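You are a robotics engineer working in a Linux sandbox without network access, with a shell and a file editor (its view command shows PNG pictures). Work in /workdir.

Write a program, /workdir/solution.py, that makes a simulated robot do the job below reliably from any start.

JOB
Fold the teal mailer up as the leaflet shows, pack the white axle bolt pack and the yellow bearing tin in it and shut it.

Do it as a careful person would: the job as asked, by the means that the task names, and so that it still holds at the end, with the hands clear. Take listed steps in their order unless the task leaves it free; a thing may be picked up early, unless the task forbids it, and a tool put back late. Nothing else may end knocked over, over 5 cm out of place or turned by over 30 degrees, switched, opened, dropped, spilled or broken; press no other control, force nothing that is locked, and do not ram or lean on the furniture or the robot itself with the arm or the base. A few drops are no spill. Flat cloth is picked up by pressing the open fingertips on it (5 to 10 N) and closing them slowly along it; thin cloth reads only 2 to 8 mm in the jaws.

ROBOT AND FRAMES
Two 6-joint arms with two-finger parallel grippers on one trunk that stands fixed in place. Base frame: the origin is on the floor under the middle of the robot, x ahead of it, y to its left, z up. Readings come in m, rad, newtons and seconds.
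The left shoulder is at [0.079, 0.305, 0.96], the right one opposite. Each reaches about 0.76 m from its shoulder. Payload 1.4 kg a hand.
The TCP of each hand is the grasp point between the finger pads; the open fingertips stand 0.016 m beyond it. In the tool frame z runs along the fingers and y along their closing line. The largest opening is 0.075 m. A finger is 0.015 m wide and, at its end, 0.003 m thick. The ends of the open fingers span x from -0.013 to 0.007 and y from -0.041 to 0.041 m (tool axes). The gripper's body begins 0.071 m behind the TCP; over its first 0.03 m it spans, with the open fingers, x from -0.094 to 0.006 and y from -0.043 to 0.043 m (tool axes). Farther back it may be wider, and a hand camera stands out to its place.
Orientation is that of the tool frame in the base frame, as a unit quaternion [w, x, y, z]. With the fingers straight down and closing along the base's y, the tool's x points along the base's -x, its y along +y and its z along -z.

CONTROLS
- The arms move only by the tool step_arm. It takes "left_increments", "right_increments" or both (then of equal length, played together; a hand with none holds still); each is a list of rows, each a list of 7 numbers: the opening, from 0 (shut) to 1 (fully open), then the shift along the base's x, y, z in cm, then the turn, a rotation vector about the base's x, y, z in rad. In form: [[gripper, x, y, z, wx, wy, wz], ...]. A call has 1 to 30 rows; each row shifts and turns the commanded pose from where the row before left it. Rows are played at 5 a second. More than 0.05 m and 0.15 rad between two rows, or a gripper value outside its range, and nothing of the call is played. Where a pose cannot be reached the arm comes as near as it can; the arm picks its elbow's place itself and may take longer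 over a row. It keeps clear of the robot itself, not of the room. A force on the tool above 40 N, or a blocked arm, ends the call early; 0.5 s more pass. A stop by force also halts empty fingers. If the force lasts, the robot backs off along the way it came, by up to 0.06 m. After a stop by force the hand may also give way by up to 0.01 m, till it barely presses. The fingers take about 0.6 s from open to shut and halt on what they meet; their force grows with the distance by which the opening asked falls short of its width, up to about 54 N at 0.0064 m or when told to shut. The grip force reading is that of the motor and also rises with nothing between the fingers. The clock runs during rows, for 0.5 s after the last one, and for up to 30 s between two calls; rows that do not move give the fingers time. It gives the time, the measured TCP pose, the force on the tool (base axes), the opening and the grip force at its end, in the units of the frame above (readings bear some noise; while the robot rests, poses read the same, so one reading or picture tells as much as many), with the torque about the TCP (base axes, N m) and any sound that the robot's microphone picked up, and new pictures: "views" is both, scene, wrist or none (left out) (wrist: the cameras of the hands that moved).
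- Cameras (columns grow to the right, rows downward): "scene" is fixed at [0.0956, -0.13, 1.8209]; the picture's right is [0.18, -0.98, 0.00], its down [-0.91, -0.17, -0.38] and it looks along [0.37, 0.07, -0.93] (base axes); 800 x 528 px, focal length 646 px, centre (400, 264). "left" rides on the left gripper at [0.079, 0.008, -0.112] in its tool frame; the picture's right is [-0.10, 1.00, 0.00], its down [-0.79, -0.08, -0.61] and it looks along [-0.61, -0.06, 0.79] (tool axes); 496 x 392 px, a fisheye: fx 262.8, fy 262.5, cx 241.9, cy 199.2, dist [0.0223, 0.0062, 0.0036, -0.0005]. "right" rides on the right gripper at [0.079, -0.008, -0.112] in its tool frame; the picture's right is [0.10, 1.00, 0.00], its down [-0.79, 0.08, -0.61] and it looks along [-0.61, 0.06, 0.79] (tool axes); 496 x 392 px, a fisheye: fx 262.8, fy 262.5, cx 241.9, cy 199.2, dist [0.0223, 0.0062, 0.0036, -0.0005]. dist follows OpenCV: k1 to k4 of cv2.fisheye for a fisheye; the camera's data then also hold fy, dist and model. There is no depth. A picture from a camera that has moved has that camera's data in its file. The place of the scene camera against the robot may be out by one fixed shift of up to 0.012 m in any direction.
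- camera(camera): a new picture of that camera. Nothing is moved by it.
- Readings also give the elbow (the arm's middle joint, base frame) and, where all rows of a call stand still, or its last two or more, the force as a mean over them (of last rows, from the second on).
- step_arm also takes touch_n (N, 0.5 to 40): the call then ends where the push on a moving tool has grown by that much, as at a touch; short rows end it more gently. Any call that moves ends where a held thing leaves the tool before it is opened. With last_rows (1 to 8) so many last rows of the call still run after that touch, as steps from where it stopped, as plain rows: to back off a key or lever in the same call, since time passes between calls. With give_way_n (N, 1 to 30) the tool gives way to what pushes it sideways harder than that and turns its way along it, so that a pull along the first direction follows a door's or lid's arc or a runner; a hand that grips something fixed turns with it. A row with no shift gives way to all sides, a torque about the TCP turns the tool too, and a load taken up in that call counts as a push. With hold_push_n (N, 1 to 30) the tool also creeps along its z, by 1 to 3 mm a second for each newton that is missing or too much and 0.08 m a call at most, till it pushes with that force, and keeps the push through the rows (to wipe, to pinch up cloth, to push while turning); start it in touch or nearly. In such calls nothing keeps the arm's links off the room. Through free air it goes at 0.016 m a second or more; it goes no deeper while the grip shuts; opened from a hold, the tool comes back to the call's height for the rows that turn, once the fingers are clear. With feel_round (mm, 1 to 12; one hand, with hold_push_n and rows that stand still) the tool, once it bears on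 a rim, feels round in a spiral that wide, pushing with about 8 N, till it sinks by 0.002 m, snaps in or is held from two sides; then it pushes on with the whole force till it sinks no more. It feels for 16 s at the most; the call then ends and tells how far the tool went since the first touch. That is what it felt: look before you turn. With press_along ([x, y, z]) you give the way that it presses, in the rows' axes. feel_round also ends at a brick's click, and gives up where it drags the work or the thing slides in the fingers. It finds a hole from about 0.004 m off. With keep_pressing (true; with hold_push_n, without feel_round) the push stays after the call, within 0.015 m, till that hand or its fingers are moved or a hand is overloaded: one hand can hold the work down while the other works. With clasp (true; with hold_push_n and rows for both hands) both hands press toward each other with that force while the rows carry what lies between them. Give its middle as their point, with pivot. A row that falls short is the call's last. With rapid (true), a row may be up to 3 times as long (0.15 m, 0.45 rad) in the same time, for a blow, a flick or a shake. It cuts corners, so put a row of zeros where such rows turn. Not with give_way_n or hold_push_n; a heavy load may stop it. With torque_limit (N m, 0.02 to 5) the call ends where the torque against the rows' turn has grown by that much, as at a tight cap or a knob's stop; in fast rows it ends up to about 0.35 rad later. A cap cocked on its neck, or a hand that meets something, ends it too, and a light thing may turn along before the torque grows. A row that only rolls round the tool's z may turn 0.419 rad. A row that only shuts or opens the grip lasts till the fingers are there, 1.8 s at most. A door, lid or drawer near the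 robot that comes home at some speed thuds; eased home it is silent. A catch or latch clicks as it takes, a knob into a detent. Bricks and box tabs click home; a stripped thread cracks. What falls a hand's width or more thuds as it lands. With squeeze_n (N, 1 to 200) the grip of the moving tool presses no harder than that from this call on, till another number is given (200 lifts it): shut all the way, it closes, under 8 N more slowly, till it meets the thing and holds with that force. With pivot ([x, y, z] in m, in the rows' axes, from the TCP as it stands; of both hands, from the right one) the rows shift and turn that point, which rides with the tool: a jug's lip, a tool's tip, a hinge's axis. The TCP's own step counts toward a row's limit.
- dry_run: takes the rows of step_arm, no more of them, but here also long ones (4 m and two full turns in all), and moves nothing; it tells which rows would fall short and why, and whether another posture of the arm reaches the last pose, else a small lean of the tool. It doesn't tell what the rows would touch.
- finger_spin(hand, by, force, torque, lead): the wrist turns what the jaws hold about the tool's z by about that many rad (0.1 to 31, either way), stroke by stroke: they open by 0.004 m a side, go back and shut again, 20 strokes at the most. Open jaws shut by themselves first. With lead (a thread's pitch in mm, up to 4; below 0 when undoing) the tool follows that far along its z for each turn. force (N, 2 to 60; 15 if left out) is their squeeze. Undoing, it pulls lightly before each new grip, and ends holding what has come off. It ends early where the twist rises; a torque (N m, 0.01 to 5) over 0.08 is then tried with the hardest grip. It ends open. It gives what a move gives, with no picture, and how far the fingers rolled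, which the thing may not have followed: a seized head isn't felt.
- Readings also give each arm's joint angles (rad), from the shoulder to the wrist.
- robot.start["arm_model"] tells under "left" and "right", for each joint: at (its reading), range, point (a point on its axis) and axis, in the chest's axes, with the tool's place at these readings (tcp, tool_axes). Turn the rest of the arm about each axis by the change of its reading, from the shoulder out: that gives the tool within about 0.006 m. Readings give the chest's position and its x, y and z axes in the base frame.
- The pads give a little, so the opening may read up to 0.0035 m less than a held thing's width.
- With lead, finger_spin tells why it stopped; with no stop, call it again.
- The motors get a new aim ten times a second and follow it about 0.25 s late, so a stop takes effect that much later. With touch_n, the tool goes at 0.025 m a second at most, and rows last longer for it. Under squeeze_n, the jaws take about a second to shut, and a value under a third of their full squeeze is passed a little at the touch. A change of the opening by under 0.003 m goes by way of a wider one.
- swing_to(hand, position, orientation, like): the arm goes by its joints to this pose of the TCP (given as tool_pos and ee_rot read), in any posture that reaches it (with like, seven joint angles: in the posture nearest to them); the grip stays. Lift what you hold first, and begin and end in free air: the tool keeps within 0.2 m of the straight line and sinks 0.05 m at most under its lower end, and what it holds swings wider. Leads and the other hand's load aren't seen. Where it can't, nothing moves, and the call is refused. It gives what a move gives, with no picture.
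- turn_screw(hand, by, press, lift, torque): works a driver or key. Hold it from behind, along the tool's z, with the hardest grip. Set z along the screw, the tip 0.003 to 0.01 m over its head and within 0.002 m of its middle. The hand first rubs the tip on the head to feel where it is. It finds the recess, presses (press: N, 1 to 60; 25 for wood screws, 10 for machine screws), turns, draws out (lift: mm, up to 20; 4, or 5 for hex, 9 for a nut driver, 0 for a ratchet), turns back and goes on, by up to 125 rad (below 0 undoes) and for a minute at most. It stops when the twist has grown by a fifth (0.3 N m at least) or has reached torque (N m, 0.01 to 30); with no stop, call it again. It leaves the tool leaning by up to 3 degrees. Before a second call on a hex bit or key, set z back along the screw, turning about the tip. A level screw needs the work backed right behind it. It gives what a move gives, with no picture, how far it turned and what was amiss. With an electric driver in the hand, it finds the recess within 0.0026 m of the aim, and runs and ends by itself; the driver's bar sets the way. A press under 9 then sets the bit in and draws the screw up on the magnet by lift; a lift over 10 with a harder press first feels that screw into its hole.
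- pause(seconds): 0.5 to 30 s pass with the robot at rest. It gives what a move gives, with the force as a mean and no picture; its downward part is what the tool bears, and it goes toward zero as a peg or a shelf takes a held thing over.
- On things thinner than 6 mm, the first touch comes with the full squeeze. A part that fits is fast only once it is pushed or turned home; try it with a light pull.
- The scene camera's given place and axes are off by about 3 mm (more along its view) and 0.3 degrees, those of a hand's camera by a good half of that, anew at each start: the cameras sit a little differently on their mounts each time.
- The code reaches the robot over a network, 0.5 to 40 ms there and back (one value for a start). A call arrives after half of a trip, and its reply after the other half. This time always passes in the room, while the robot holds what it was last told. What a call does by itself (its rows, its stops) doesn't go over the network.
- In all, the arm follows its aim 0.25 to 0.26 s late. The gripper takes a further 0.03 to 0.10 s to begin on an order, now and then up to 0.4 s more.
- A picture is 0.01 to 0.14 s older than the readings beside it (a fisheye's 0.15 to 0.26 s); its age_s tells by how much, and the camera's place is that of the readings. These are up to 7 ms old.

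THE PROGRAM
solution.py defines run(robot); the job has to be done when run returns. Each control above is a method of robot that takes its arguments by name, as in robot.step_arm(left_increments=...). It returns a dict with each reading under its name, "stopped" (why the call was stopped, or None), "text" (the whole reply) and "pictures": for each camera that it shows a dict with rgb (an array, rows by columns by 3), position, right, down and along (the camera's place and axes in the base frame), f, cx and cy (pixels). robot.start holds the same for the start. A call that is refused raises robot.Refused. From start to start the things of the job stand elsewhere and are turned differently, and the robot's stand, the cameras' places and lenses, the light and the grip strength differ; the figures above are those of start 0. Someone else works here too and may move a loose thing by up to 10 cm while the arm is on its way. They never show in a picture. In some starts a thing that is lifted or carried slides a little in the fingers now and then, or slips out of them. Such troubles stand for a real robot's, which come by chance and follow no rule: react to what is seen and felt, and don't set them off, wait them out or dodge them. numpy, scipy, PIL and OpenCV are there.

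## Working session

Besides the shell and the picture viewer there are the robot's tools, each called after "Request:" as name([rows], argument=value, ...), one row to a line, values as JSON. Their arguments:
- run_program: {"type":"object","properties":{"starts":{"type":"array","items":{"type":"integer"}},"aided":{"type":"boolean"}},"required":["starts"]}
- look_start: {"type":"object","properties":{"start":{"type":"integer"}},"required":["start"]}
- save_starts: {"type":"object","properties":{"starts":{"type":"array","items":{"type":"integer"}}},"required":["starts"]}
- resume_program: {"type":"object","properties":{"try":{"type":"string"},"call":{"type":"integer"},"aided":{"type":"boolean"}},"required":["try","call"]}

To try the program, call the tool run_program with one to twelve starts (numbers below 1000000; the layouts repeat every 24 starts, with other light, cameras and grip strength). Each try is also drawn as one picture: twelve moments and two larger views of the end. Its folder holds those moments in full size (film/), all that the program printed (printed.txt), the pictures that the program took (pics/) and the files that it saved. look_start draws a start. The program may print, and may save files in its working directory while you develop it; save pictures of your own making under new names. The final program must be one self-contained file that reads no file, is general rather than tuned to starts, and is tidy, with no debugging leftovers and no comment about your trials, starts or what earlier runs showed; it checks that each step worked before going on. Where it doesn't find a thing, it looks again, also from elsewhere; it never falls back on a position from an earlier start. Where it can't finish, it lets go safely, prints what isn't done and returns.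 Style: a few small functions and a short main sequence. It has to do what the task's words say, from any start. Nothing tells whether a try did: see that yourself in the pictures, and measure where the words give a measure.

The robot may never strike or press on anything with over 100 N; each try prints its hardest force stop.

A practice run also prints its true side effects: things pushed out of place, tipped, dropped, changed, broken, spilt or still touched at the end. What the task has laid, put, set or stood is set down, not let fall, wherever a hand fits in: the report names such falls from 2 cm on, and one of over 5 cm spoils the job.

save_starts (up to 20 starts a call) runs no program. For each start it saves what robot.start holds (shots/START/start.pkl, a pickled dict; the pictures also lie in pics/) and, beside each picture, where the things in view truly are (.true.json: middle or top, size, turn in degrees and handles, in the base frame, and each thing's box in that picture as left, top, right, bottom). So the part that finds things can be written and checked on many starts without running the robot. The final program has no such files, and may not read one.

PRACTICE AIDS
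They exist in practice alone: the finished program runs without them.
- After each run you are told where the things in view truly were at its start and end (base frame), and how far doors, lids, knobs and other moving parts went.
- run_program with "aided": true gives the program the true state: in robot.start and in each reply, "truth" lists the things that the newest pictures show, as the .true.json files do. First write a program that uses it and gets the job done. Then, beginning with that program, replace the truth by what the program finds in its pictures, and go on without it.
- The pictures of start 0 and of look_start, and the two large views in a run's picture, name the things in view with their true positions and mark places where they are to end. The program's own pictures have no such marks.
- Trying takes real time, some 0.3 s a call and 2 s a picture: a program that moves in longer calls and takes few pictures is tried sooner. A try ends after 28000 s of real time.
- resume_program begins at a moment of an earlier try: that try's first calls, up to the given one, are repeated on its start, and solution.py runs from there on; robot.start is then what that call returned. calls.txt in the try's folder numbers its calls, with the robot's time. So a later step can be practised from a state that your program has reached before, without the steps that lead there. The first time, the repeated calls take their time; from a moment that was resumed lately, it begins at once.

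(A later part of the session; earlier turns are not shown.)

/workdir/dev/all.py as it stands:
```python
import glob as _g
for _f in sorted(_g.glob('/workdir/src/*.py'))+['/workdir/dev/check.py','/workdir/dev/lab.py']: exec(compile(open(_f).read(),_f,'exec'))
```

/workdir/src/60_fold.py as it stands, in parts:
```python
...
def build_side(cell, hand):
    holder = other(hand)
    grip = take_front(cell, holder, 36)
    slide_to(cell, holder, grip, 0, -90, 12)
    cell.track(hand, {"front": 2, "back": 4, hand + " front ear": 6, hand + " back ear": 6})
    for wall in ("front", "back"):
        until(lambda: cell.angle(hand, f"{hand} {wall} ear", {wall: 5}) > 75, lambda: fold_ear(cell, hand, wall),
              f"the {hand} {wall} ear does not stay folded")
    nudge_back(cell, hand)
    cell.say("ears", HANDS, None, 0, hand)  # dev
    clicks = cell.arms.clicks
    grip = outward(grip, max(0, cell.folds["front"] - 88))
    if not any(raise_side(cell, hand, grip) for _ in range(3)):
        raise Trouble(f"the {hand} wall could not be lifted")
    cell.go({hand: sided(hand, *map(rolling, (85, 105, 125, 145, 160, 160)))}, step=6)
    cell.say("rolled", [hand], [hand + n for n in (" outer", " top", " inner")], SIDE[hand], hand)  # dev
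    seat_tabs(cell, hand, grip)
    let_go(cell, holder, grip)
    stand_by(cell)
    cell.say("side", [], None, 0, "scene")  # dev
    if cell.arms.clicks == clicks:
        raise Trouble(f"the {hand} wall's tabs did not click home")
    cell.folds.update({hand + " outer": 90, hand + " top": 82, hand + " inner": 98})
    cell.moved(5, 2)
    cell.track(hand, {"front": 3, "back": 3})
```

```bash
cd /workdir && cat dev/build.py dev/x.sh dev/full.py dev/t.py
```

```text
import glob,re
s=''.join(open(f).read() for f in sorted(glob.glob('/workdir/src/*.py')))
s='\n'.join(l for l in s.split('\n') if not l.endswith('# dev'))
s=re.sub(r'\n{4,}','\n\n\n',s)
compile(s,'s','exec');open('/workdir/solution.py','w').write(s);print(s.count('\n'),'lines; longest',max(map(len,s.split('\n'))))
#!/bin/bash
# build an experiment: solution.py = all + given file
cd /workdir; (echo "exec(open('/workdir/dev/all.py').read())"; cat "$@") > solution.py; python3 -c "compile(open('solution.py').read(),'s','exec')"
def run(robot):
    steps=[s[1:] for s in STEPS]
    k=int(robot.start['pictures']['scene']['rgb'].sum())
    Lab.botching=(73,52,60,70,60,66,56)[k%7]
    log('botch',Lab.botching)
    lab(robot,steps)
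exec(open('/workdir/dev/all.py').read());exec(open('/workdir/dev/fake.py').read())
TRAY={'front':88,'back':90,**{f'{s} {n}':v for s in SIDE for n,v in (('front ear',90),('back ear',90),('outer',90),('top',82),('inner',98))}}
_t=turning
def turning(panel,grip,angle,lid=0):
    st=_t(panel,grip,angle,lid);f={panel:angle,'lid':lid};_REC[st.pose.round(3).tobytes()]=f;_REC[st.mirrored().pose.round(3).tobytes()]={n.replace('right','left'):v for n,v in f.items()};return st
_c=curling
def curling(a,*k):
    st=_c(a,*k);_REC[st.pose.round(3).tobytes()]={'right wing':a};_REC[st.mirrored().pose.round(3).tobytes()]={'left wing':a};return st
_k=fork
def fork(lid,tuck,*a,**k):
    st=_k(lid,tuck,*a,**k);_REC[st.pose.round(3).tobytes()]={'lid':max(lid,0),'tuck':max(tuck,52)};return st
_b=behind_lid
def behind_lid(a,*k):
    st=_b(a,*k);_REC[st.pose.round(3).tobytes()]={'back':a-6,'lid':8*(a>80)};return st
def whole(edge):
    c=Fake(max(426,edge+108),-15,-92,{"front":0},quiet=True);c.edge=edge;c.bench=max(398,edge+100)
    _s=seat_tabs
    def st(cell,h,g): _s(cell,h,g);cell.arms.clicks+=2
    globals()['seat_tabs']=st
    pry_front(c);push_front(c,True);c.go({"left": sided("left", BESIDE), "right": [prying(5, JAW, JAW).raised(50)]});push_front(c,False);c.go({"left": sided("left", BESIDE), "right": [prying(5, JAW, JAW).raised(70)]});stand_by(c);fold_back(c);build_side(c,'right');build_side(c,'left');c.folds['lid']=0;fold_flaps(c);shut(c);globals()['seat_tabs']=_s
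    return c
if __name__=='__main__': whole(int(sys.argv[1]))
```

```bash
cd /workdir && sed -n 66,110p runs/066_start103/calls.txt | cut -c1-300; cat runs/066_start103/printed.txt; ls runs/066_start103/pics | head -60
```

```text
66 102.3 s pause
67 102.3 s camera
68 102.6 s camera
69 104.4 s step_arm
70 105.5 s pause
71 105.6 s camera
72 105.9 s camera
73 108.6 s step_arm
74 109.7 s pause
75 109.8 s camera
76 110.0 s camera
77 110.3 s camera
78 112.4 s step_arm
79 113.5 s pause
80 113.6 s camera
81 115.9 s step_arm
82 118.4 s step_arm
83 120.1 s step_arm
84 121.8 s step_arm
85 122.5 s step_arm
86 123.7 s pause
87 123.7 s camera
88 125.9 s step_arm
89 128.4 s step_arm
90 131.5 s step_arm
91 135.3 s step_arm
92 137.2 s step_arm
93 138.4 s pause
94 138.4 s camera
95 140.8 s step_arm
96 141.7 s step_arm
97 144.5 s step_arm
98 150.1 s step_arm
99 152.6 s pause
100 156.8 s step_arm
101 159.1 s step_arm
102 160.9 s step_arm
103 162.0 s pause
104 162.0 s camera
105 164.2 s camera
106 166.0 s camera
107 167.1 s camera
108 169.6 s step_arm
109 170.5 s step_arm
110 173.4 s step_arm
The mailer is folded, packed and shut.
000_left.json
000_left.png
000_right.json
000_right.png
000_scene.json
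000_scene.png
003_scene.json
003_scene.png
007_left.json
007_left.png
008_right.json
008_right.png
011_left.json
011_left.png
012_right.json
012_right.png
016_left.json
016_left.png
017_right.json
017_right.png
018_scene.json
018_scene.png
019_scene.json
019_scene.png
020_scene.json
020_scene.png
024_right.json
024_right.png
036_scene.json
036_scene.png
037_scene.json
037_scene.png
040_scene.json
040_scene.png
041_scene.json
041_scene.png
044_left.json
044_left.png
056_scene.json
056_scene.png
057_scene.json
057_scene.png
068_scene.json
068_scene.png
076_scene.json
076_scene.png
079_left.json
079_left.png
080_right.json
080_right.png
084_left.json
084_left.png
085_right.json
085_right.png
088_left.json
088_left.png
089_right.json
089_right.png
090_scene.json
090_scene.png
```

```bash
cd /workdir && cat dev/check.py dev/fake.py; python3 dev/t.py 220 2>&1 | tail -60
```

```text
JOINT_LOW = np.array([-2.58, -1.53, .035, -1.535, .035, -2.059])
JOINT_HIGH = np.array([3.01, 2.059, 3.05, 1.535, 3.106, 2.059])
def joint_room(hand, T):
    """How far (rad) the arm stays from its nearest joint limit at a tool pose."""
    found = joints(hand, T)
    return -9 if found is None else min((found[0] - JOINT_LOW).min(), (JOINT_HIGH - found[0]).min())


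# offline clearance + viewer (dev only)
def _box(x0,x1,y0,y1,z0,z1): return np.array([(x,y,z) for x in(x0,x1) for y in(y0,y1) for z in(z0,z1)],float)
def _fill(V,n=4):
    g=np.linspace(0,1,n);a,b,c=[m.ravel()[:,None] for m in np.meshgrid(g,g,g,indexing='ij')]
    return sum(V[4*i+2*j+k]*(a if i else 1-a)*(b if j else 1-b)*(c if k else 1-c) for i in(0,1) for j in(0,1) for k in(0,1))
def hand_parts(op):
    P={}
    S=[(0,-5,3),(10,-13,5),(20,-22,7),(40,-38,11),(60,-58,17),(80,-97,22)]
    for sg in(-1,1):
        for i in range(len(S)-1):
            (s0,x0,t0),(s1,x1,t1)=S[i],S[i+1];h=op/2
            o=lambda t:min(h+t,max(46,h+3))
            P[f'f{"+" if sg>0 else "-"}{i}']=np.array([(x,sg*y,16-s) for s,xm,t in((s0,x0,t0),(s1,x1,t1)) for x in(xm,6) for y in(h,o(t))],float)
    P['body']=_box(-98,8,-48,48,-100,-68); P['motor']=_box(-74,-15,-29,29,-166,-100)
    P['bar']=_box(-15,79,-10,10,-133,-118); P['cam']=_box(66,97,-20,20,-133,-103)
    return P
_HP={}
def hand_points(op):
    k=round(op)
    if k not in _HP:
        P=hand_parts(k);pts=[_fill(v,4 if n[0]=='f' else 6) for n,v in P.items()]
        _HP[k]=(np.vstack(pts),np.concatenate([[n]*len(p) for n,p in zip(P,pts)]))
    return _HP[k]
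def arm_spheres(h,T):
    r=joints(h,T)
    if r is None: return np.zeros((0,3))
    E,J,Wr=r[1]; return np.vstack([np.linspace(E,J,10),np.linspace(J,Wr,4),[Wr-44*joint_axes(h,T)[4][0]]])
def poly_dist(q,O):
    O=np.array(O,float);A=O;D=np.roll(O,-1,0)-O;rel=q[:,None,:2]-A
    t=np.clip((rel*D).sum(2)/(D*D).sum(1),0,1);d=np.linalg.norm(rel-t[...,None]*D,axis=2).min(1)
    y0,y1=A[:,1],A[:,1]+D[:,1];cr=((y0>q[:,1:2])!=(y1>q[:,1:2]))&(q[:,:1]<A[:,0]+(q[:,1:2]-y0)*D[:,0]/np.where(D[:,1]==0,1e-9,D[:,1]))
    return np.hypot(np.where(cr.sum(1)%2,0,d),q[:,2])-1.5
def clear(B,folds,hands,lim=12,skip=()):
    """hands: {h:(T_world,op)} -> text of near things"""
    PP=panel_poses(folds);out=[];W_={}
    for h,(T,op) in hands.items():
        pts,names=hand_points(op);w=apply(T,pts);sp=arm_spheres(h,T);W_[h]=(w,sp)
        r=joints(h,T);m=joint_room(h,T)
        s=f'{h[0]} room {m:.2f}'+('' if r is None or m>.25 else f' q{np.argmin(np.minimum(r[0]-JOINT_LOW,JOINT_HIGH-r[0]))+1}')
        far=np.array([n[0]!='f' or n[2] not in'01' for n in names])
        i=np.argmin(np.where(far,w[:,2],9e9))
        if w[i,2]-TABLE<lim: s+=f' table:{names[i]}={w[i,2]-TABLE:.0f}'
        if len(sp) and sp[:,2].min()-38-TABLE<lim: s+=f' table:arm={sp[:,2].min()-38-TABLE:.0f}'
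        for n,(_,_,_,O) in PANELS.items():
            if n in skip: continue
            Ti=inverse(B@PP[n]);d=poly_dist(apply(Ti,w),O);i=np.argmin(d);j=np.argmin(np.where(far,d,9e9))
            if d[j]<lim: s+=f' [{n}:{names[j]}={d[j]:.0f}]'
            elif d[i]<lim/2: s+=f' ({n}:{d[i]:.0f})'
            if len(sp):
                d=poly_dist(apply(Ti,sp),O).min()-38
                if d<lim: s+=f' [{n}:arm={d:.0f}]'
        out.append(s)
    if len(W_)==2:
        from scipy.spatial import cKDTree as K
        (a,sa),(b,sb)=W_.values();d=K(a).query(b)[0].min()
        if len(sa) and len(sb): d=min(d,K(sa).query(b)[0].min()-38,K(sb).query(a)[0].min()-38,K(sa).query(sb)[0].min()-76)
        out.append(f'hands {d:.0f}')
    return ' | '.join(out)
def draw(B,folds,hands,size=330,k=.55,views=((-90,90),(-90,0),(0,0))):
    from scipy.spatial import ConvexHull
    PP=panel_poses(folds);Bi=inverse(B);polys=[]
    for n,(_,_,_,O) in PANELS.items(): polys.append((apply(PP[n],np.c_[np.array(O,float),np.zeros(len(O))]),(150,160,60),0))
    for h,(T,op) in hands.items():
        col=(90,90,200) if h=='right' else (200,120,90)
        for n,v in hand_parts(op).items(): polys.append((apply(Bi@T,v),col,1))
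        for c in arm_spheres(h,T)[5:]: polys.append((apply(Bi,c[None]),col,2))
    ims=[]
    for az,el in views:
        e=np.array([cos(az)*cos(el),sin(az)*cos(el),sin(el)]);r=np.array([-sin(az),cos(az),0]);u=np.cross(e,r)
        im=np.full((size,size,3),255,np.uint8);c0=np.array([0,0,110])
        pr=lambda P:np.int32(np.c_[size/2+k*(P-c0)@r,size/2-k*(P-c0)@u]*8)
        if el<10: y=int(size/2+k*110);cv2.line(im,(0,y),(size,y),(0,0,0),1)
        for P,col,kind in sorted(polys,key=lambda p:(p[0]@e).mean()):
            q=pr(P);o=im.copy()
            if kind==2: cv2.circle(o,tuple(map(int,q[0])),int(38*k*8),col,-1,cv2.LINE_AA,3);im=cv2.addWeighted(o,.2,im,.8,0);continue
            if kind: q=cv2.convexHull(q)
            cv2.fillPoly(o,[q],col,cv2.LINE_AA,3);im=cv2.addWeighted(o,.5,im,.5,0);cv2.polylines(im,[q],True,(40,40,40),1,cv2.LINE_AA,3)
        ims.append(im)
    return np.vstack(ims)
def overlay(view,box,folds,text=''):
    im=(255*(view.rgb[...,::-1]/255)**.7).clip(0,255).astype(np.uint8).copy()
    im[view.hidden>0]=im[view.hidden>0]*.7+np.array([60,0,60])
    _,px,_,_,bey=visible_edges(view,box,folds)
    for p,b in zip(px,bey): cv2.circle(im,tuple(int(v) for v in np.rint(p)),1 if b<0 else 0,(0,0,255) if b<0 else (0,255,255),-1)
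    cv2.putText(im,text,(4,14),0,.5,(255,255,255),1);return im
def read_tool(r,h):
    w,x,y,z=r[h+'_ee_rot'];return pose(Rotation.from_quat([x,y,z,w]).as_matrix(),1000*np.array(r[h+'_tool_pos']))
def grid(ims,cols,out='/tmp/m.png',sc=1):
    h=max(i.shape[0] for i in ims);w=max(i.shape[1] for i in ims)
    G=np.zeros((h*((len(ims)+cols-1)//cols),w*cols,3),np.uint8)
    for k,i in enumerate(ims): G[k//cols*h:k//cols*h+i.shape[0],k%cols*w:k%cols*w+i.shape[1]]=i
    cv2.imwrite(out,cv2.resize(G,None,fx=sc,fy=sc,interpolation=cv2.INTER_AREA) if sc!=1 else G)
def mingap(B,folds,h,T,op,skip=('floor',),tips=False):
    PP=panel_poses(folds);pts,names=hand_points(op);far=np.array([n[0]!='f' or n[2] not in'01' for n in names])
    w=apply(T,pts);sp=arm_spheres(h,T);best=(w[far,2].min()-TABLE,'table')
    if len(sp): best=min(best,(sp[:,2].min()-38-TABLE,'table arm'))
    for n,(_,_,_,O) in PANELS.items():
        if n in skip: continue
        Ti=inverse(B@PP[n]);best=min(best,(poly_dist(apply(Ti,w if tips else w[far]),O).min(),n))
        if len(sp): best=min(best,(poly_dist(apply(Ti,sp),O).min()-38,n+' arm'))
    return best
# offline run of the job's motions: joint room and clearances (dev only)
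import sys
_REC={}
def _wrap(f):
    def g(panel,folds,*a,**k):
        st=f(panel,folds,*a,**k);_REC[st.pose.round(3).tobytes()]=dict(folds);_REC[st.mirrored().pose.round(3).tobytes()]={n.replace('right','left'):v for n,v in folds.items()};return st
    return g
pushing=_wrap(pushing);scooping=_wrap(scooping)
class FakeArms:
    def __init__(s): s.opening={h:75 for h in HANDS};s.clicks=0
    def wait(s,t): pass
    def push(s,h): return np.zeros(3)
    def width(s,h): return max(2.2,s.opening[h])
class Fake:
    def __init__(s,x=430,y=0,yaw=-90,folds={},lim=8,quiet=False):
        s.place=np.array([x,y,yaw],float);s.bench=x;s.edge=x-100;s.folds=dict(folds);s.now=dict(folds);s.arms=FakeArms();s.lim=lim;s.quiet=quiet;s.frames=[];s._f=dict(folds)
        s.T={h:s.box@at((SIDE[h]*200,-30,150),attitude(90-90*SIDE[h],20,-90)).pose for h in HANDS}
    @property
    def box(s): return on_table(*s.place)
    def tool(s,h): return s.T[h]
    def tip(s,h,f=None): return Stop(inverse(s.box if f is None else f)@s.T[h]).tip
    def here(s,h,o=0,f=None): return Stop(inverse(s.box if f is None else f)@s.T[h],o)
    def look(s,*a,**k): return 1
    def insist(s,st,*a): return {h:np.zeros(3) for h in st}
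    def shows(s,*a): return True
    def miss(s,*a): return 0
    def botch(s): return 0
    def botched(s): return 0
    def check(s,*a,**k): return True
    def moved(s,a,b,p=None):
        if p is not None: s.place=np.array(p,float)
    def track(s,*a,**k): pass
    def angle(s,c,n,*a): return s.folds.get(n,0)
    def fly(s,w,frame=None): s.go(w,frame=frame)
    def say(s,*a,**k): pass
    def grip(s,h,o,**k): s.arms.opening[h]=o
    def go(s,ways,step=35,frame=None,**o):
        F=s.box if frame is None else frame;worst={}
        for n,v in s.folds.items():
            if s._f.get(n)!=v: s.now[n]=v
        s._f=dict(s.folds)
        def note(k,d,i):
            if k not in worst or d<worst[k][0]: worst[k]=(d,i)
        for i in range(max(map(len,ways.values()))):
            st={h:w[i].moved(F) for h,w in ways.items() if i<len(w)};rec=[_REC.get(w[i].pose.round(3).tobytes()) for h,w in ways.items() if i<len(w)]
            f0=dict(s.now)
            for r in rec:
                if r: s.now.update(r)
            n=max(1,min(8,int(max(max(np.linalg.norm(d[:3])/15,np.linalg.norm(d[3:])/10) for d in [difference(q.pose,s.T[h]) for h,q in st.items()]))))
            for h,q in st.items():
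                s.arms.opening[h]=q.opening if q.opening is not None else s.arms.opening[h]
                note(h[0]+' room',100*joint_room(h,straining(h,q.pose,q.force,apply(q.pose,q.point))),i)
            for t in np.arange(1,n+1)/n:
                T={h:between(s.T[h],st[h].pose,t) if h in st else s.T[h] for h in HANDS};f={k:f0.get(k,0)+t*(v-f0.get(k,0)) for k,v in s.now.items()};PP=panel_poses(f);Wd={}
                for h in HANDS:
                    pts,names=hand_points(s.arms.opening[h]);w=apply(T[h],pts);sp=arm_spheres(h,T[h]);Wd[h]=(w,sp)
                    if h not in st and not any(rec): continue
                    note(h[0]+' room',100*joint_room(h,T[h]),i)
                    far=np.array([m[0]!='f' or m[2] not in'01' for m in names]);j=np.argmin(np.where(far,w[:,2],9e9));note(f'{h[0]} table',w[j,2]-TABLE,f'{i}{names[j]}')
                    for m,(_,_,_,O) in PANELS.items():
                        Ti=inverse(F@PP[m]);q=apply(Ti,w);near=abs(q[:,2])<s.lim+2
                        if near.any():
                            d=poly_dist(q[near],O);j=np.argmin(d)
                            if m!='floor' or far[near][j]: note(f'{h[0]} {m}',d[j],f'{i}{names[near][j]}')
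                        if len(sp): note(f'{h[0]} {m}',poly_dist(apply(Ti,sp),O).min()-38,f'{i}arm')
                from scipy.spatial import cKDTree as K
                (a,sa),(b,sb)=Wd.values();d=K(a).query(b)[0].min()
                if len(sa) and len(sb): d=min(d,K(sa).query(b)[0].min()-38,K(sb).query(a)[0].min()-38,K(sa).query(sb)[0].min()-76)
                note('hands',d,i)
            for h,q in st.items(): s.T[h]=q.pose
            s.frames.append((F,dict(s.now),{h:(s.T[h],s.arms.opening[h]) for h in HANDS}))
        fr=sys._getframe(1);fr=fr.f_back if fr.f_code.co_name in('press_down','lift_off','both') else fr
        t=' '.join(f'[{k} {d:.0f} @{i}]' for k,(d,i) in worst.items() if d<(30 if k=='hands' else 15 if 'room' in k else s.lim))
        t=' '.join(f'[{k} {d:.0f} @{i}]' for k,(d,i) in worst.items() if d<(30 if k=='hands' else 15 if 'room' in k else s.lim) and not(s.quiet and str(i)[-3:] in("f-0","f+0")and d>-1.9))
        if t or not s.quiet: print(f'{fr.f_code.co_name}:{fr.f_lineno} ({len(s.frames)-1})',t)
        return True
    def show(s,idx,**k): cv2.imwrite('/tmp/v.png',np.hstack([draw(*s.frames[i],**k) for i in idx]))
seat_tabs:245 (199) [r right front ear -1 @0f-1] [r right top -1 @0f-3] [r right inner -1 @0f+4] [hands -0 @0]
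seat_tabs:250 (200) [l front -1 @0f+2] [hands 2 @0]
seat_tabs:245 (204) [r right top -1 @0f+2] [r right inner -1 @0f+3]
seat_tabs:245 (208) [r right top -1 @0f-3] [r right inner -1 @0f-2] [hands -5 @1]
seat_tabs:250 (209) [l front -1 @0f+1] [hands 0 @0]
seat_tabs:245 (213) [r right top -1 @0f-3] [r right inner -1 @0f+3]
seat_tabs:245 (217) [r right outer -1 @0f-1] [r right top -1 @0f-3] [r right inner -1 @0f-3] [hands -4 @1]
seat_tabs:250 (218) [l front -1 @0f+1] [hands 3 @0]
seat_tabs:253 (224) [r right front ear -1 @0f-1] [r right top -1 @1f-3] [hands 3 @0]
fold_ear:208 (238) [l left front ear -0 @2f+2]
fold_ear:208 (254) [l left back ear -0 @2f+3]
fold_ear:209 (264) [l left back ear -1 @0f+2]
fold_ear:213 (268) [l left front ear 7 @0f-3]
raise_side:260 (277) [r front -1 @0f-2] [r right top 5 @0f-3] [r right inner 5 @0f-3]
build_side:294 (291) [l left front ear 1 @4f+2] [l left outer -1 @4f+1] [l left top -1 @4f+2] [l left inner -1 @0f-1]
seat_tabs:245 (295) [l left top -1 @0f+2] [l left inner -1 @0f+3]
seat_tabs:245 (299) [l left top -1 @0f+2] [l left inner -1 @0f-3] [hands 14 @0]
seat_tabs:245 (303) [l left front ear -1 @0f-2] [l left outer -1 @0f+2] [l left top -1 @0f+2] [l left inner -1 @0f-3]
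seat_tabs:245 (307) [l left front ear -1 @0f-1] [l left top -1 @0f+3] [l left inner -1 @0f-4] [hands -0 @0]
seat_tabs:250 (308) [r front -1 @0f-2] [hands 2 @0]
seat_tabs:245 (312) [l left top -1 @0f-2] [l left inner -1 @0f-3]
seat_tabs:245 (316) [l left top -1 @0f+3] [l left inner -1 @0f+2] [hands -5 @1]
seat_tabs:250 (317) [r front -1 @0f-1] [hands 0 @0]
seat_tabs:245 (321) [l left top -1 @0f+3] [l left inner -1 @0f-3]
seat_tabs:245 (325) [l left front ear -1 @0f-1] [l left top -1 @0f+3] [l left inner -1 @0f-3] [hands -4 @0]
seat_tabs:250 (326) [r front -1 @0f-1] [hands 3 @0]
seat_tabs:253 (332) [l left front ear -1 @0f+1] [l left top -1 @1f+3] [hands 3 @0]
fly:34 (346) [hands 28 @2]
fly:34 (348) [hands 28 @0]
fold_wing:39 (382) [l lid -1 @10f+1] [l tuck -1 @12f+3]
fold_wing:43 (388) [l tuck -1 @0f+3] [l left wing -1 @0f+2]
fly:34 (391) [hands 28 @2]
fly:34 (393) [hands 28 @0]
fly:34 (408) [hands 28 @2]
fly:34 (410) [hands 28 @0]
fold_wing:39 (444) [r lid -1 @10f-1] [r tuck -1 @12f-3]
fold_wing:43 (450) [r tuck -1 @0f-3] [r right wing -1 @0f-2]
fly:34 (453) [hands 28 @2]
fly:34 (455) [hands 28 @0]
crease_tuck:54 (469) [r room 9 @6]
slide_to:96 (480) [l front -1 @0f-1]
tuck_in:115 (507) [r front 2 @1f+1]
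pinch_corner:91 (530) [hands 27 @4]
tuck_in:115 (533) [r front 2 @1f+1]
pinch_corner:91 (556) [hands 27 @4]
tuck_in:115 (559) [r front 2 @1f+1]
pinch_corner:91 (582) [hands 27 @4]
tuck_in:115 (585) [r front 2 @1f+1]
pinch_corner:91 (608) [hands 27 @4]
tuck_in:115 (611) [r front 2 @1f+1]
Traceback (most recent call last):
  File "/workdir/dev/t.py", line 22, in <module>
    if __name__=='__main__': whole(int(sys.argv[1]))
                             ~~~~~^^^^^^^^^^^^^^^^^^
  File "/workdir/dev/t.py", line 20, in whole
    pry_front(c);push_front(c,True);c.go({"left": sided("left", BESIDE), "right": [prying(5, JAW, JAW).raised(50)]});push_front(c,False);c.go({"left": sided("left", BESIDE), "right": [prying(5, JAW, JAW).raised(70)]});stand_by(c);fold_back(c);build_side(c,'right');build_side(c,'left');c.folds['lid']=0;fold_flaps(c);shut(c);globals()['seat_tabs']=_s
                                                                                                                                                                                                                                                                                                                             ~~~~^^^
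  File "/workdir/src/70_shut.py", line 196, in shut
    raise Trouble("the lid does not stay shut")
Trouble: the lid does not stay shut
```

```bash
cd /workdir && cp src/60_fold.py /tmp/60.bak && for L in 36 42; do sed -i "s/grip = take_front(cell, holder, [0-9]*)\$/grip = take_front(cell, holder, $L)/" src/60_fold.py; for e in 220 320; do echo "== lean $L edge $e"; python3 dev/t.py $e 2>&1 | awk '/take_front|slide_to|seat_tabs|raise_side|fold_ear|nudge_back|build_side|let_go/' | grep -v Trace | grep -E 'hands|room|table|ear .*f.[2-4]|body|motor|arm' | cut -c1-200 | head -40; done; done; cp /tmp/60.bak src/60_fold.py
```

```text
== lean 36 edge 220
slide_to:96 (125) [l left front ear 4 @0f-2]
fold_ear:208 (130) [r right front ear -0 @2f-2]
fold_ear:208 (146) [r right back ear -0 @2f-3]
fold_ear:209 (156) [r right back ear -1 @0f-2]
fold_ear:213 (160) [r right front ear 7 @0f-3]
build_side:294 (183) [r right front ear 1 @4f-2] [r right wing 4 @0body] [r right outer -1 @4f-1] [r right top -1 @4f-2] [r right inner -1 @0f+1]
seat_tabs:245 (191) [r right top -1 @0f-2] [r right inner -1 @0f+3] [hands 14 @0]
seat_tabs:245 (195) [r right front ear -1 @0f+2] [r right outer -1 @0f-2] [r right top -1 @0f-2] [r right inner -1 @0f+3]
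seat_tabs:245 (199) [r right front ear -1 @0f-1] [r right top -1 @0f-3] [r right inner -1 @0f+4] [hands -0 @0]
seat_tabs:250 (200) [l front -1 @0f+2] [hands 2 @0]
seat_tabs:245 (208) [r right top -1 @0f-3] [r right inner -1 @0f-2] [hands -5 @1]
seat_tabs:250 (209) [l front -1 @0f+1] [hands 0 @0]
seat_tabs:245 (217) [r right outer -1 @0f-1] [r right top -1 @0f-3] [r right inner -1 @0f-3] [hands -4 @1]
seat_tabs:250 (218) [l front -1 @0f+1] [hands 3 @0]
seat_tabs:253 (224) [r right front ear -1 @0f-1] [r right top -1 @1f-3] [hands 3 @0]
fold_ear:208 (238) [l left front ear -0 @2f+2]
fold_ear:208 (254) [l left back ear -0 @2f+3]
fold_ear:209 (264) [l left back ear -1 @0f+2]
fold_ear:213 (268) [l left front ear 7 @0f-3]
build_side:294 (291) [l left front ear 1 @4f+2] [l left outer -1 @4f+1] [l left top -1 @4f+2] [l left inner -1 @0f-1]
seat_tabs:245 (299) [l left top -1 @0f+2] [l left inner -1 @0f-3] [hands 14 @0]
seat_tabs:245 (303) [l left front ear -1 @0f-2] [l left outer -1 @0f+2] [l left top -1 @0f+2] [l left inner -1 @0f-3]
seat_tabs:245 (307) [l left front ear -1 @0f-1] [l left top -1 @0f+3] [l left inner -1 @0f-4] [hands -0 @0]
seat_tabs:250 (308) [r front -1 @0f-2] [hands 2 @0]
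seat_tabs:245 (316) [l left top -1 @0f+3] [l left inner -1 @0f+2] [hands -5 @1]
seat_tabs:250 (317) [r front -1 @0f-1] [hands 0 @0]
seat_tabs:245 (325) [l left front ear -1 @0f-1] [l left top -1 @0f+3] [l left inner -1 @0f-3] [hands -4 @0]
seat_tabs:250 (326) [r front -1 @0f-1] [hands 3 @0]
seat_tabs:253 (332) [l left front ear -1 @0f+1] [l left top -1 @1f+3] [hands 3 @0]
== lean 36 edge 320
slide_to:96 (125) [l left front ear 4 @0f-2]
fold_ear:208 (130) [r right front ear -0 @2f-2]
fold_ear:208 (146) [r right back ear -0 @2f-3]
fold_ear:209 (156) [r right back ear -1 @0f-2]
fold_ear:213 (160) [r right front ear 7 @0f-3]
build_side:294 (183) [r right front ear 1 @4f-2] [r right wing 4 @0body] [r right outer -1 @4f-1] [r right top -1 @4f-2] [r right inner -1 @0f+1]
seat_tabs:245 (191) [r right top -1 @0f-2] [r right inner -1 @0f+3] [hands 15 @0]
seat_tabs:245 (195) [r right front ear -1 @0f+2] [r right outer -1 @0f-2] [r right top -1 @0f-2] [r right inner -1 @0f+3]
seat_tabs:245 (199) [r right front ear -1 @0f-1] [r right top -1 @0f-3] [r right inner -1 @0f+4] [hands 2 @0]
seat_tabs:250 (200) [l front -1 @0f+2] [hands 3 @0]
seat_tabs:245 (208) [r right top -1 @0f-3] [r right inner -1 @0f-2] [hands -3 @1]
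seat_tabs:250 (209) [l front -1 @0f+1] [hands 2 @0]
seat_tabs:245 (217) [r right outer -1 @0f-1] [r right top -1 @0f-3] [r right inner -1 @0f-3] [hands -2 @0]
seat_tabs:250 (218) [l front -1 @0f+1] [hands 5 @0]
seat_tabs:253 (224) [r right front ear -1 @0f-1] [r right top -1 @1f-3] [hands 5 @0]
fold_ear:208 (238) [l left front ear -0 @2f+2]
fold_ear:208 (254) [l left back ear -0 @2f+3]
fold_ear:209 (264) [l left back ear -1 @0f+2]
fold_ear:213 (268) [l left front ear 7 @0f-3]
build_side:294 (291) [l left front ear 1 @4f+2] [l left outer -1 @4f+1] [l left top -1 @4f+2] [l left inner -1 @0f-1]
seat_tabs:245 (299) [l left top -1 @0f+2] [l left inner -1 @0f-3] [hands 15 @0]
seat_tabs:245 (303) [l left front ear -1 @0f-2] [l left outer -1 @0f+2] [l left top -1 @0f+2] [l left inner -1 @0f-3]
seat_tabs:245 (307) [l left front ear -1 @0f-1] [l left top -1 @0f+3] [l left inner -1 @0f-4] [hands 2 @1]
seat_tabs:250 (308) [r front -1 @0f-2] [hands 3 @0]
seat_tabs:245 (316) [l left top -1 @0f+3] [l left inner -1 @0f+2] [hands -3 @1]
seat_tabs:250 (317) [r front -1 @0f-1] [hands 2 @0]
seat_tabs:245 (325) [l left front ear -1 @0f-1] [l left top -1 @0f+3] [l left inner -1 @0f-3] [hands -2 @0]
seat_tabs:250 (326) [r front -1 @0f-1] [hands 5 @0]
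seat_tabs:253 (332) [l left front ear -1 @0f+1] [l left top -1 @1f+3] [hands 5 @0]
== lean 42 edge 220
slide_to:96 (125) [l front -1 @0f-1] [l left front ear 1 @0f-3]
fold_ear:208 (130) [r right front ear -0 @2f-2]
fold_ear:208 (146) [r right back ear -0 @2f-3]
fold_ear:209 (156) [r right back ear -1 @0f-2]
fold_ear:213 (160) [r right front ear 7 @0f-3]
build_side:294 (183) [r right front ear 1 @4f-2] [r right wing 4 @0body] [r right outer -1 @4f-1] [r right top -1 @4f-2] [r right inner -1 @0f+1]
seat_tabs:245 (191) [r right top -1 @0f-2] [r right inner -1 @0f+3] [hands 24 @0]
seat_tabs:245 (195) [r right front ear -1 @0f+2] [r right outer -1 @0f-2] [r right top -1 @0f-2] [r right inner -1 @0f+3]
seat_tabs:245 (199) [r right front ear -1 @0f-1] [r right top -1 @0f-3] [r right inner -1 @0f+4] [hands 10 @0]
seat_tabs:250 (200) [hands 11 @0]
seat_tabs:245 (208) [r right top -1 @0f-3] [r right inner -1 @0f-2] [hands 4 @0]
seat_tabs:250 (209) [hands 7 @0]
seat_tabs:245 (217) [r right outer -1 @0f-1] [r right top -1 @0f-3] [r right inner -1 @0f-3] [hands 2 @1]
seat_tabs:250 (218) [hands 7 @0]
seat_tabs:253 (224) [r right front ear -1 @0f-1] [r right top -1 @1f-3] [hands 7 @0]
fold_ear:208 (238) [l left front ear -0 @2f+2] [r right top 6 @2f-3] [r right inner 6 @2f-3]
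fold_ear:208 (254) [l left back ear -0 @2f+3] [r right top 6 @2f-3] [r right inner 6 @2f-3]
fold_ear:209 (264) [l left back ear -1 @0f+2] [r right top 6 @0f-3] [r right inner 6 @0f-3]
fold_ear:213 (268) [l left front ear 7 @0f-3] [r right top 6 @0f-3] [r right inner 6 @0f-3]
raise_side:260 (277) [r front -1 @0f-2] [r right front ear 4 @0f-3] [r right outer 5 @0f-3] [r right top -0 @0f-3] [r right inner -0 @0f-3]
build_side:294 (291) [l left front ear 1 @4f+2] [l left outer -1 @4f+1] [l left top -1 @4f+2] [l left inner -1 @0f-1]
seat_tabs:245 (299) [l left top -1 @0f+2] [l left inner -1 @0f-3] [hands 24 @0]
seat_tabs:245 (303) [l left front ear -1 @0f-2] [l left outer -1 @0f+2] [l left top -1 @0f+2] [l left inner -1 @0f-3]
seat_tabs:245 (307) [l left front ear -1 @0f-1] [l left top -1 @0f+3] [l left inner -1 @0f-4] [hands 10 @1]
seat_tabs:250 (308) [r right top 6 @0f-3] [r right inner 6 @0f-3] [hands 11 @0]
seat_tabs:245 (316) [l left top -1 @0f+3] [l left inner -1 @0f+2] [hands 4 @1]
seat_tabs:250 (317) [r right top 7 @0f-3] [r right inner 7 @0f-3] [hands 7 @0]
seat_tabs:245 (325) [l left front ear -1 @0f-1] [l left top -1 @0f+3] [l left inner -1 @0f-3] [hands 2 @0]
seat_tabs:250 (326) [r right top 7 @0f-3] [r right inner 8 @0f-3] [hands 7 @0]
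seat_tabs:253 (332) [l left front ear -1 @0f+1] [l left top -1 @1f+3] [hands 7 @0]
== lean 42 edge 320
slide_to:96 (125) [l front -1 @0f-1] [l left front ear 1 @0f-3]
fold_ear:208 (130) [r right front ear -0 @2f-2]
fold_ear:208 (146) [r right back ear -0 @2f-3]
fold_ear:209 (156) [r right back ear -1 @0f-2]
fold_ear:213 (160) [r right front ear 7 @0f-3]
build_side:294 (183) [r right front ear 1 @4f-2] [r right wing 4 @0body] [r right outer -1 @4f-1] [r right top -1 @4f-2] [r right inner -1 @0f+1]
seat_tabs:245 (191) [r right top -1 @0f-2] [r right inner -1 @0f+3] [hands 25 @0]
seat_tabs:245 (195) [r right front ear -1 @0f+2] [r right outer -1 @0f-2] [r right top -1 @0f-2] [r right inner -1 @0f+3]
seat_tabs:245 (199) [r right front ear -1 @0f-1] [r right top -1 @0f-3] [r right inner -1 @0f+4] [hands 12 @0]
seat_tabs:250 (200) [hands 13 @0]
seat_tabs:245 (208) [r right top -1 @0f-3] [r right inner -1 @0f-2] [hands 6 @1]
seat_tabs:250 (209) [hands 9 @0]
seat_tabs:245 (217) [r right outer -1 @0f-1] [r right top -1 @0f-3] [r right inner -1 @0f-3] [hands 4 @1]
seat_tabs:250 (218) [hands 9 @0]
seat_tabs:253 (224) [r right front ear -1 @0f-1] [r right top -1 @1f-3] [hands 9 @0]
fold_ear:208 (238) [l left front ear -0 @2f+2] [r right top 6 @2f-3] [r right inner 6 @2f-3]
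fold_ear:208 (254) [l left back ear -0 @2f+3] [r right top 6 @2f-3] [r right inner 6 @2f-3]
fold_ear:209 (264) [l left back ear -1 @0f+2] [r right top 6 @0f-3] [r right inner 6 @0f-3]
fold_ear:213 (268) [l left front ear 7 @0f-3] [r right top 6 @0f-3] [r right inner 6 @0f-3]
raise_side:260 (277) [r front -1 @0f-2] [r right front ear 4 @0f-3] [r right outer 5 @0f-3] [r right top -0 @0f-3] [r right inner -0 @0f-3]
build_side:294 (291) [l left front ear 1 @4f+2] [l left outer -1 @4f+1] [l left top -1 @4f+2] [l left inner -1 @0f-1]
seat_tabs:245 (299) [l left top -1 @0f+2] [l left inner -1 @0f-3] [hands 25 @0]
seat_tabs:245 (303) [l left front ear -1 @0f-2] [l left outer -1 @0f+2] [l left top -1 @0f+2] [l left inner -1 @0f-3]
seat_tabs:245 (307) [l left front ear -1 @0f-1] [l left top -1 @0f+3] [l left inner -1 @0f-4] [hands 12 @0]
seat_tabs:250 (308) [r right top 6 @0f-3] [r right inner 6 @0f-3] [hands 13 @0]
seat_tabs:245 (316) [l left top -1 @0f+3] [l left inner -1 @0f+2] [hands 6 @1]
seat_tabs:250 (317) [r right top 7 @0f-3] [r right inner 7 @0f-3] [hands 9 @0]
seat_tabs:245 (325) [l left front ear -1 @0f-1] [l left top -1 @0f+3] [l left inner -1 @0f-3] [hands 4 @0]
seat_tabs:250 (326) [r right top 7 @0f-3] [r right inner 8 @0f-3] [hands 9 @0]
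seat_tabs:253 (332) [l left front ear -1 @0f+1] [l left top -1 @1f+3] [hands 9 @0]
```

```bash
cd /workdir && sed -i "s/grip = take_front(cell, holder, 36)\$/grip = take_front(cell, holder, 40)/" src/60_fold.py && grep -n "take_front(cell, holder" src/*.py && python3 dev/build.py && cp solution.py dev/solution_067.py && rm -rf dev/src_067 && cp -r src dev/src_067 && (python3 -m pyflakes solution.py 2>/dev/null || true); grep -nE "dev|say\(|open\(|truth|start [0-9]" solution.py; python3 - <<'E'
import ast,re
s=open('/workdir/solution.py').read()
t=ast.parse(s)
names=[n.name for n in ast.walk(t) if isinstance(n,(ast.FunctionDef,ast.ClassDef))]+[x.id for n in t.body if isinstance(n,ast.Assign) for tg in n.targets for x in ast.walk(tg) if isinstance(x,ast.Name)]
print([n for n in names if len(re.findall(r'\b'+n+r'\b',s))<2])
E
```

```text
src/60_fold.py:282:    grip = take_front(cell, holder, 40)
src/70_shut.py:161:        grip = take_front(cell, holder, 42, 88, 38)
1636 lines; longest 120
['run']
```

Request:
run_program(starts=[104,105,106,107,108,109,110,111,112,113,114,124], aided=false)

```text
start 104: the program ran to its end; ended at 819 s after 391 calls; force stops 0; side effects: none; picture: runs/067_start104/film.png
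truly, at the start (base frame, m): teal mailer middle [0.444, 0.015, 0.741], turned -178.0 degrees; white axle bolt pack middle [0.311, -0.257, 0.751], turned -109.0 degrees; teal mailer inside top [0.444, 0.011, 0.743], turned -178.0 degrees; yellow bearing tin middle [0.414, 0.347, 0.75], turned -84.0 degrees; teal mailer right front ear middle [0.319, 0.102, 0.741], turned to -0.0 degrees (shut 90.0, open 0.0); teal mailer right outer wall middle [0.316, 0.012, 0.741], turned to -0.0 degrees (shut 90.0, open 0.0); teal mailer right wall top middle [0.283, 0.011, 0.741], turned to 0.0 degrees (shut 90.0, open 0.0); teal mailer right lid wing middle [0.34, -0.169, 0.741], turned to 0.0 degrees (shut 90.0, open 0.0); teal mailer right inner wall middle [0.251, 0.01, 0.741], turned to 0.0 degrees (shut 90.0, open 0.0); teal mailer front wall middle [0.442, 0.106, 0.741], turned to 0.0 degrees (shut 90.0, open 0.0); teal mailer right back ear middle [0.324, -0.078, 0.741], turned to 0.0 degrees (shut 90.0, open 0.0); teal mailer lid middle [0.449, -0.165, 0.741], turned to -0.0 degrees (shut 90.0, open 0.0); teal mailer back wall middle [0.447, -0.076, 0.741], turned to -0.0 degrees (shut 90.0, open 0.0); teal mailer tuck flap middle [0.452, -0.251, 0.741], turned to -0.0 degrees (shut 90.0, open 0.0); teal mailer left front ear middle [0.564, 0.109, 0.741], turned to -0.0 degrees (shut 90.0, open 0.0); teal mailer left lid wing middle [0.558, -0.163, 0.741], turned to 0.0 degrees (shut 90.0, open 0.0)
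truly, at the end (base frame, m): teal mailer middle [0.381, 0.038, 0.741], turned -118.0 degrees; white axle bolt pack middle [0.368, 0.005, 0.754], turned 152.0 degrees; teal mailer inside top [0.384, 0.036, 0.743], turned -118.0 degrees; yellow bearing tin middle [0.403, 0.069, 0.753], turned -130.0 degrees; teal mailer right wall top middle [0.336, -0.046, 0.8], turned to 91.7 degrees (shut 90.0, open 0.0); teal mailer left wall top middle [0.426, 0.122, 0.8], turned to 92.1 degrees (shut 90.0, open 0.0); teal mailer right outer wall middle [0.334, -0.049, 0.771], turned to 89.5 degrees (shut 90.0, open 0.0); teal mailer right front ear middle [0.303, -0.028, 0.772], turned to 89.5 degrees (shut 90.0, open 0.0); teal mailer right lid wing middle [0.34, -0.038, 0.776], turned to 91.3 degrees (shut 90.0, open 0.0); teal mailer right inner wall middle [0.338, -0.042, 0.771], turned to 87.6 degrees (shut 90.0, open 0.0); teal mailer left outer wall middle [0.427, 0.125, 0.771], turned to 89.5 degrees (shut 90.0, open 0.0); teal mailer left lid wing middle [0.421, 0.114, 0.776], turned to 92.2 degrees (shut 90.0, open 0.0); teal mailer left inner wall middle [0.424, 0.119, 0.771], turned to 87.2 degrees (shut 90.0, open 0.0); teal mailer lid middle [0.381, 0.038, 0.798], turned to 90.9 degrees (shut 90.0, open 0.0); teal mailer tuck flap middle [0.329, 0.066, 0.77], turned to 88.5 degrees (shut 90.0, open 0.0); teal mailer front wall middle [0.324, 0.069, 0.771], turned to 84.8 degrees (shut 90.0, open 0.0)
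truly, parts that move: teal mailer right front ear turns from 90 (shut) to 0 (open) degrees: -0 at the start, -12.5 to 163.3 on the way, 89.5 at the end; teal mailer right outer wall turns from 90 (shut) to 0 (open) degrees: -0 at the start, -0 to 90.6 on the way, 89.5 at the end; teal mailer right wall top turns from 90 (shut) to 0 (open) degrees: 0 at the start, 0 to 94 on the way, 91.7 at the end; teal mailer right lid wing turns from 90 (shut) to 0 (open) degrees: 0 at the start, 0 to 160 on the way, 91.3 at the end; teal mailer right inner wall turns from 90 (shut) to 0 (open) degrees: 0 at the start, 0 to 112.5 on the way, 87.6 at the end; teal mailer front wall turns from 90 (shut) to 0 (open) degrees: 0 at the start, 0 to 140.8 on the way, 84.8 at the end; teal mailer right back ear turns from 90 (shut) to 0 (open) degrees: 0 at the start, -29.1 to 156.3 on the way, 89.5 at the end; teal mailer lid turns from 90 (shut) to 0 (open) degrees: -0 at the start, -3.2 to 90.9 on the way, 90.9 at the end
The mailer is folded, packed and shut.

start 105: the program ran to its end; ended at 804 s after 370 calls; force stops 0; side effects: none; picture: runs/067_start105/film.png
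truly, at the start (base frame, m): teal mailer middle [0.438, -0.069, 0.741], turned -112.0 degrees; white axle bolt pack middle [0.449, -0.402, 0.751], turned -73.0 degrees; teal mailer inside top [0.442, -0.071, 0.743], turned -112.0 degrees; yellow bearing tin middle [0.535, 0.235, 0.75], turned 67.0 degrees; teal mailer right inner wall middle [0.365, -0.248, 0.741], turned to 0.0 degrees (shut 90.0, open 0.0); teal mailer right wall top middle [0.377, -0.218, 0.741], turned to 0.0 degrees (shut 90.0, open 0.0); teal mailer right outer wall middle [0.389, -0.188, 0.741], turned to 0.0 degrees (shut 90.0, open 0.0); teal mailer right front ear middle [0.308, -0.148, 0.741], turned to -0.0 degrees (shut 90.0, open 0.0); teal mailer front wall middle [0.354, -0.035, 0.741], turned to 0.0 degrees (shut 90.0, open 0.0); teal mailer left front ear middle [0.401, 0.078, 0.741], turned to -0.0 degrees (shut 90.0, open 0.0); teal mailer right back ear middle [0.474, -0.216, 0.741], turned to 0.0 degrees (shut 90.0, open 0.0); teal mailer left outer wall middle [0.486, 0.049, 0.741], turned to 0.0 degrees (shut 90.0, open 0.0); teal mailer left wall top middle [0.499, 0.08, 0.741], turned to 0.0 degrees (shut 90.0, open 0.0); teal mailer left inner wall middle [0.511, 0.109, 0.741], turned to 0.0 degrees (shut 90.0, open 0.0); teal mailer back wall middle [0.522, -0.104, 0.741], turned to -0.0 degrees (shut 90.0, open 0.0); teal mailer right lid wing middle [0.565, -0.239, 0.741], turned to 0.0 degrees (shut 90.0, open 0.0)
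truly, at the end (base frame, m): teal mailer middle [0.384, 0.037, 0.741], turned -118.0 degrees; white axle bolt pack middle [0.373, 0.002, 0.754], turned -27.0 degrees; teal mailer inside top [0.387, 0.035, 0.743], turned -118.0 degrees; yellow bearing tin middle [0.408, 0.068, 0.753], turned 38.0 degrees; teal mailer right wall top middle [0.339, -0.047, 0.8], turned to 92.1 degrees (shut 90.0, open 0.0); teal mailer left wall top middle [0.428, 0.121, 0.8], turned to 92.2 degrees (shut 90.0, open 0.0); teal mailer right outer wall middle [0.337, -0.05, 0.771], turned to 89.5 degrees (shut 90.0, open 0.0); teal mailer right front ear middle [0.306, -0.03, 0.772], turned to 89.5 degrees (shut 90.0, open 0.0); teal mailer right lid wing middle [0.343, -0.038, 0.776], turned to 94.3 degrees (shut 90.0, open 0.0); teal mailer right inner wall middle [0.341, -0.044, 0.771], turned to 87.2 degrees (shut 90.0, open 0.0); teal mailer left outer wall middle [0.43, 0.124, 0.771], turned to 89.5 degrees (shut 90.0, open 0.0); teal mailer left inner wall middle [0.426, 0.118, 0.771], turned to 87.1 degrees (shut 90.0, open 0.0); teal mailer left lid wing middle [0.423, 0.112, 0.776], turned to 95.2 degrees (shut 90.0, open 0.0); teal mailer lid middle [0.384, 0.037, 0.798], turned to 90.9 degrees (shut 90.0, open 0.0); teal mailer tuck flap middle [0.331, 0.065, 0.77], turned to 88.5 degrees (shut 90.0, open 0.0); teal mailer front wall middle [0.327, 0.067, 0.771], turned to 84.9 degrees (shut 90.0, open 0.0)
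truly, parts that move: teal mailer right inner wall turns from 90 (shut) to 0 (open) degrees: 0 at the start, 0 to 109.8 on the way, 87.2 at the end; teal mailer right wall top turns from 90 (shut) to 0 (open) degrees: 0 at the start, -0.2 to 94.9 on the way, 92.1 at the end; teal mailer right outer wall turns from 90 (shut) to 0 (open) degrees: 0 at the start, -0.1 to 90.7 on the way, 89.5 at the end; teal mailer right front ear turns from 90 (shut) to 0 (open) degrees: -0 at the start, -20.9 to 165.4 on the way, 89.5 at the end; teal mailer front wall turns from 90 (shut) to 0 (open) degrees: 0 at the start, 0 to 143.8 on the way, 84.9 at the end; teal mailer left front ear turns from 90 (shut) to 0 (open) degrees: -0 at the start, -20.9 to 161.1 on the way, 89.5 at the end; teal mailer right back ear turns from 90 (shut) to 0 (open) degrees: 0 at the start, -34.2 to 157.5 on the way, 89.6 at the end; teal mailer left outer wall turns from 90 (shut) to 0 (open) degrees: 0 at the start, 0 to 90.5 on the way, 89.5 at the end
The mailer is folded, packed and shut.

start 106: the program ran to its end; ended at 823 s after 393 calls; force stops 0; side effects: none; picture: runs/067_start106/film.png
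truly, at the start (base frame, m): teal mailer middle [0.496, -0.168, 0.741], turned -22.0 degrees; white axle bolt pack middle [0.459, -0.336, 0.751], turned -126.0 degrees; teal mailer inside top [0.498, -0.165, 0.743], turned -22.0 degrees; yellow bearing tin middle [0.35, 0.033, 0.75], turned 110.0 degrees; teal mailer left inner wall middle [0.317, -0.096, 0.741], turned to 0.0 degrees (shut 90.0, open 0.0); teal mailer left wall top middle [0.347, -0.108, 0.741], turned to 0.0 degrees (shut 90.0, open 0.0); teal mailer left back ear middle [0.417, -0.04, 0.741], turned to 0.0 degrees (shut 90.0, open 0.0); teal mailer left outer wall middle [0.378, -0.121, 0.741], turned to 0.0 degrees (shut 90.0, open 0.0); teal mailer left lid wing middle [0.463, 0.041, 0.741], turned to 0.0 degrees (shut 90.0, open 0.0); teal mailer left front ear middle [0.349, -0.206, 0.741], turned to -0.0 degrees (shut 90.0, open 0.0); teal mailer back wall middle [0.53, -0.084, 0.741], turned to -0.0 degrees (shut 90.0, open 0.0); teal mailer lid middle [0.564, -0.001, 0.741], turned to -0.0 degrees (shut 90.0, open 0.0); teal mailer front wall middle [0.463, -0.253, 0.741], turned to 0.0 degrees (shut 90.0, open 0.0); teal mailer tuck flap middle [0.596, 0.079, 0.741], turned to -0.0 degrees (shut 90.0, open 0.0)
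truly, at the end (base frame, m): teal mailer middle [0.385, 0.037, 0.741], turned -117.0 degrees; white axle bolt pack middle [0.373, 0.002, 0.754], turned 153.0 degrees; teal mailer inside top [0.389, 0.035, 0.743], turned -117.0 degrees; yellow bearing tin middle [0.404, 0.068, 0.753], turned 116.0 degrees; teal mailer right wall top middle [0.342, -0.048, 0.801], turned to 86.9 degrees (shut 90.0, open 0.0); teal mailer left wall top middle [0.429, 0.122, 0.801], turned to 85.8 degrees (shut 90.0, open 0.0); teal mailer left outer wall middle [0.43, 0.125, 0.771], turned to 89.5 degrees (shut 90.0, open 0.0); teal mailer right front ear middle [0.309, -0.031, 0.772], turned to 89.7 degrees (shut 90.0, open 0.0); teal mailer right outer wall middle [0.341, -0.051, 0.771], turned to 89.5 degrees (shut 90.0, open 0.0); teal mailer left inner wall middle [0.427, 0.118, 0.772], turned to 93.5 degrees (shut 90.0, open 0.0); teal mailer left lid wing middle [0.424, 0.114, 0.776], turned to 92.3 degrees (shut 90.0, open 0.0); teal mailer right lid wing middle [0.346, -0.04, 0.776], turned to 91.9 degrees (shut 90.0, open 0.0); teal mailer right inner wall middle [0.344, -0.044, 0.772], turned to 92.4 degrees (shut 90.0, open 0.0); teal mailer lid middle [0.386, 0.037, 0.798], turned to 90.9 degrees (shut 90.0, open 0.0); teal mailer tuck flap middle [0.333, 0.064, 0.77], turned to 88.5 degrees (shut 90.0, open 0.0); teal mailer front wall middle [0.328, 0.066, 0.771], turned to 84.2 degrees (shut 90.0, open 0.0)
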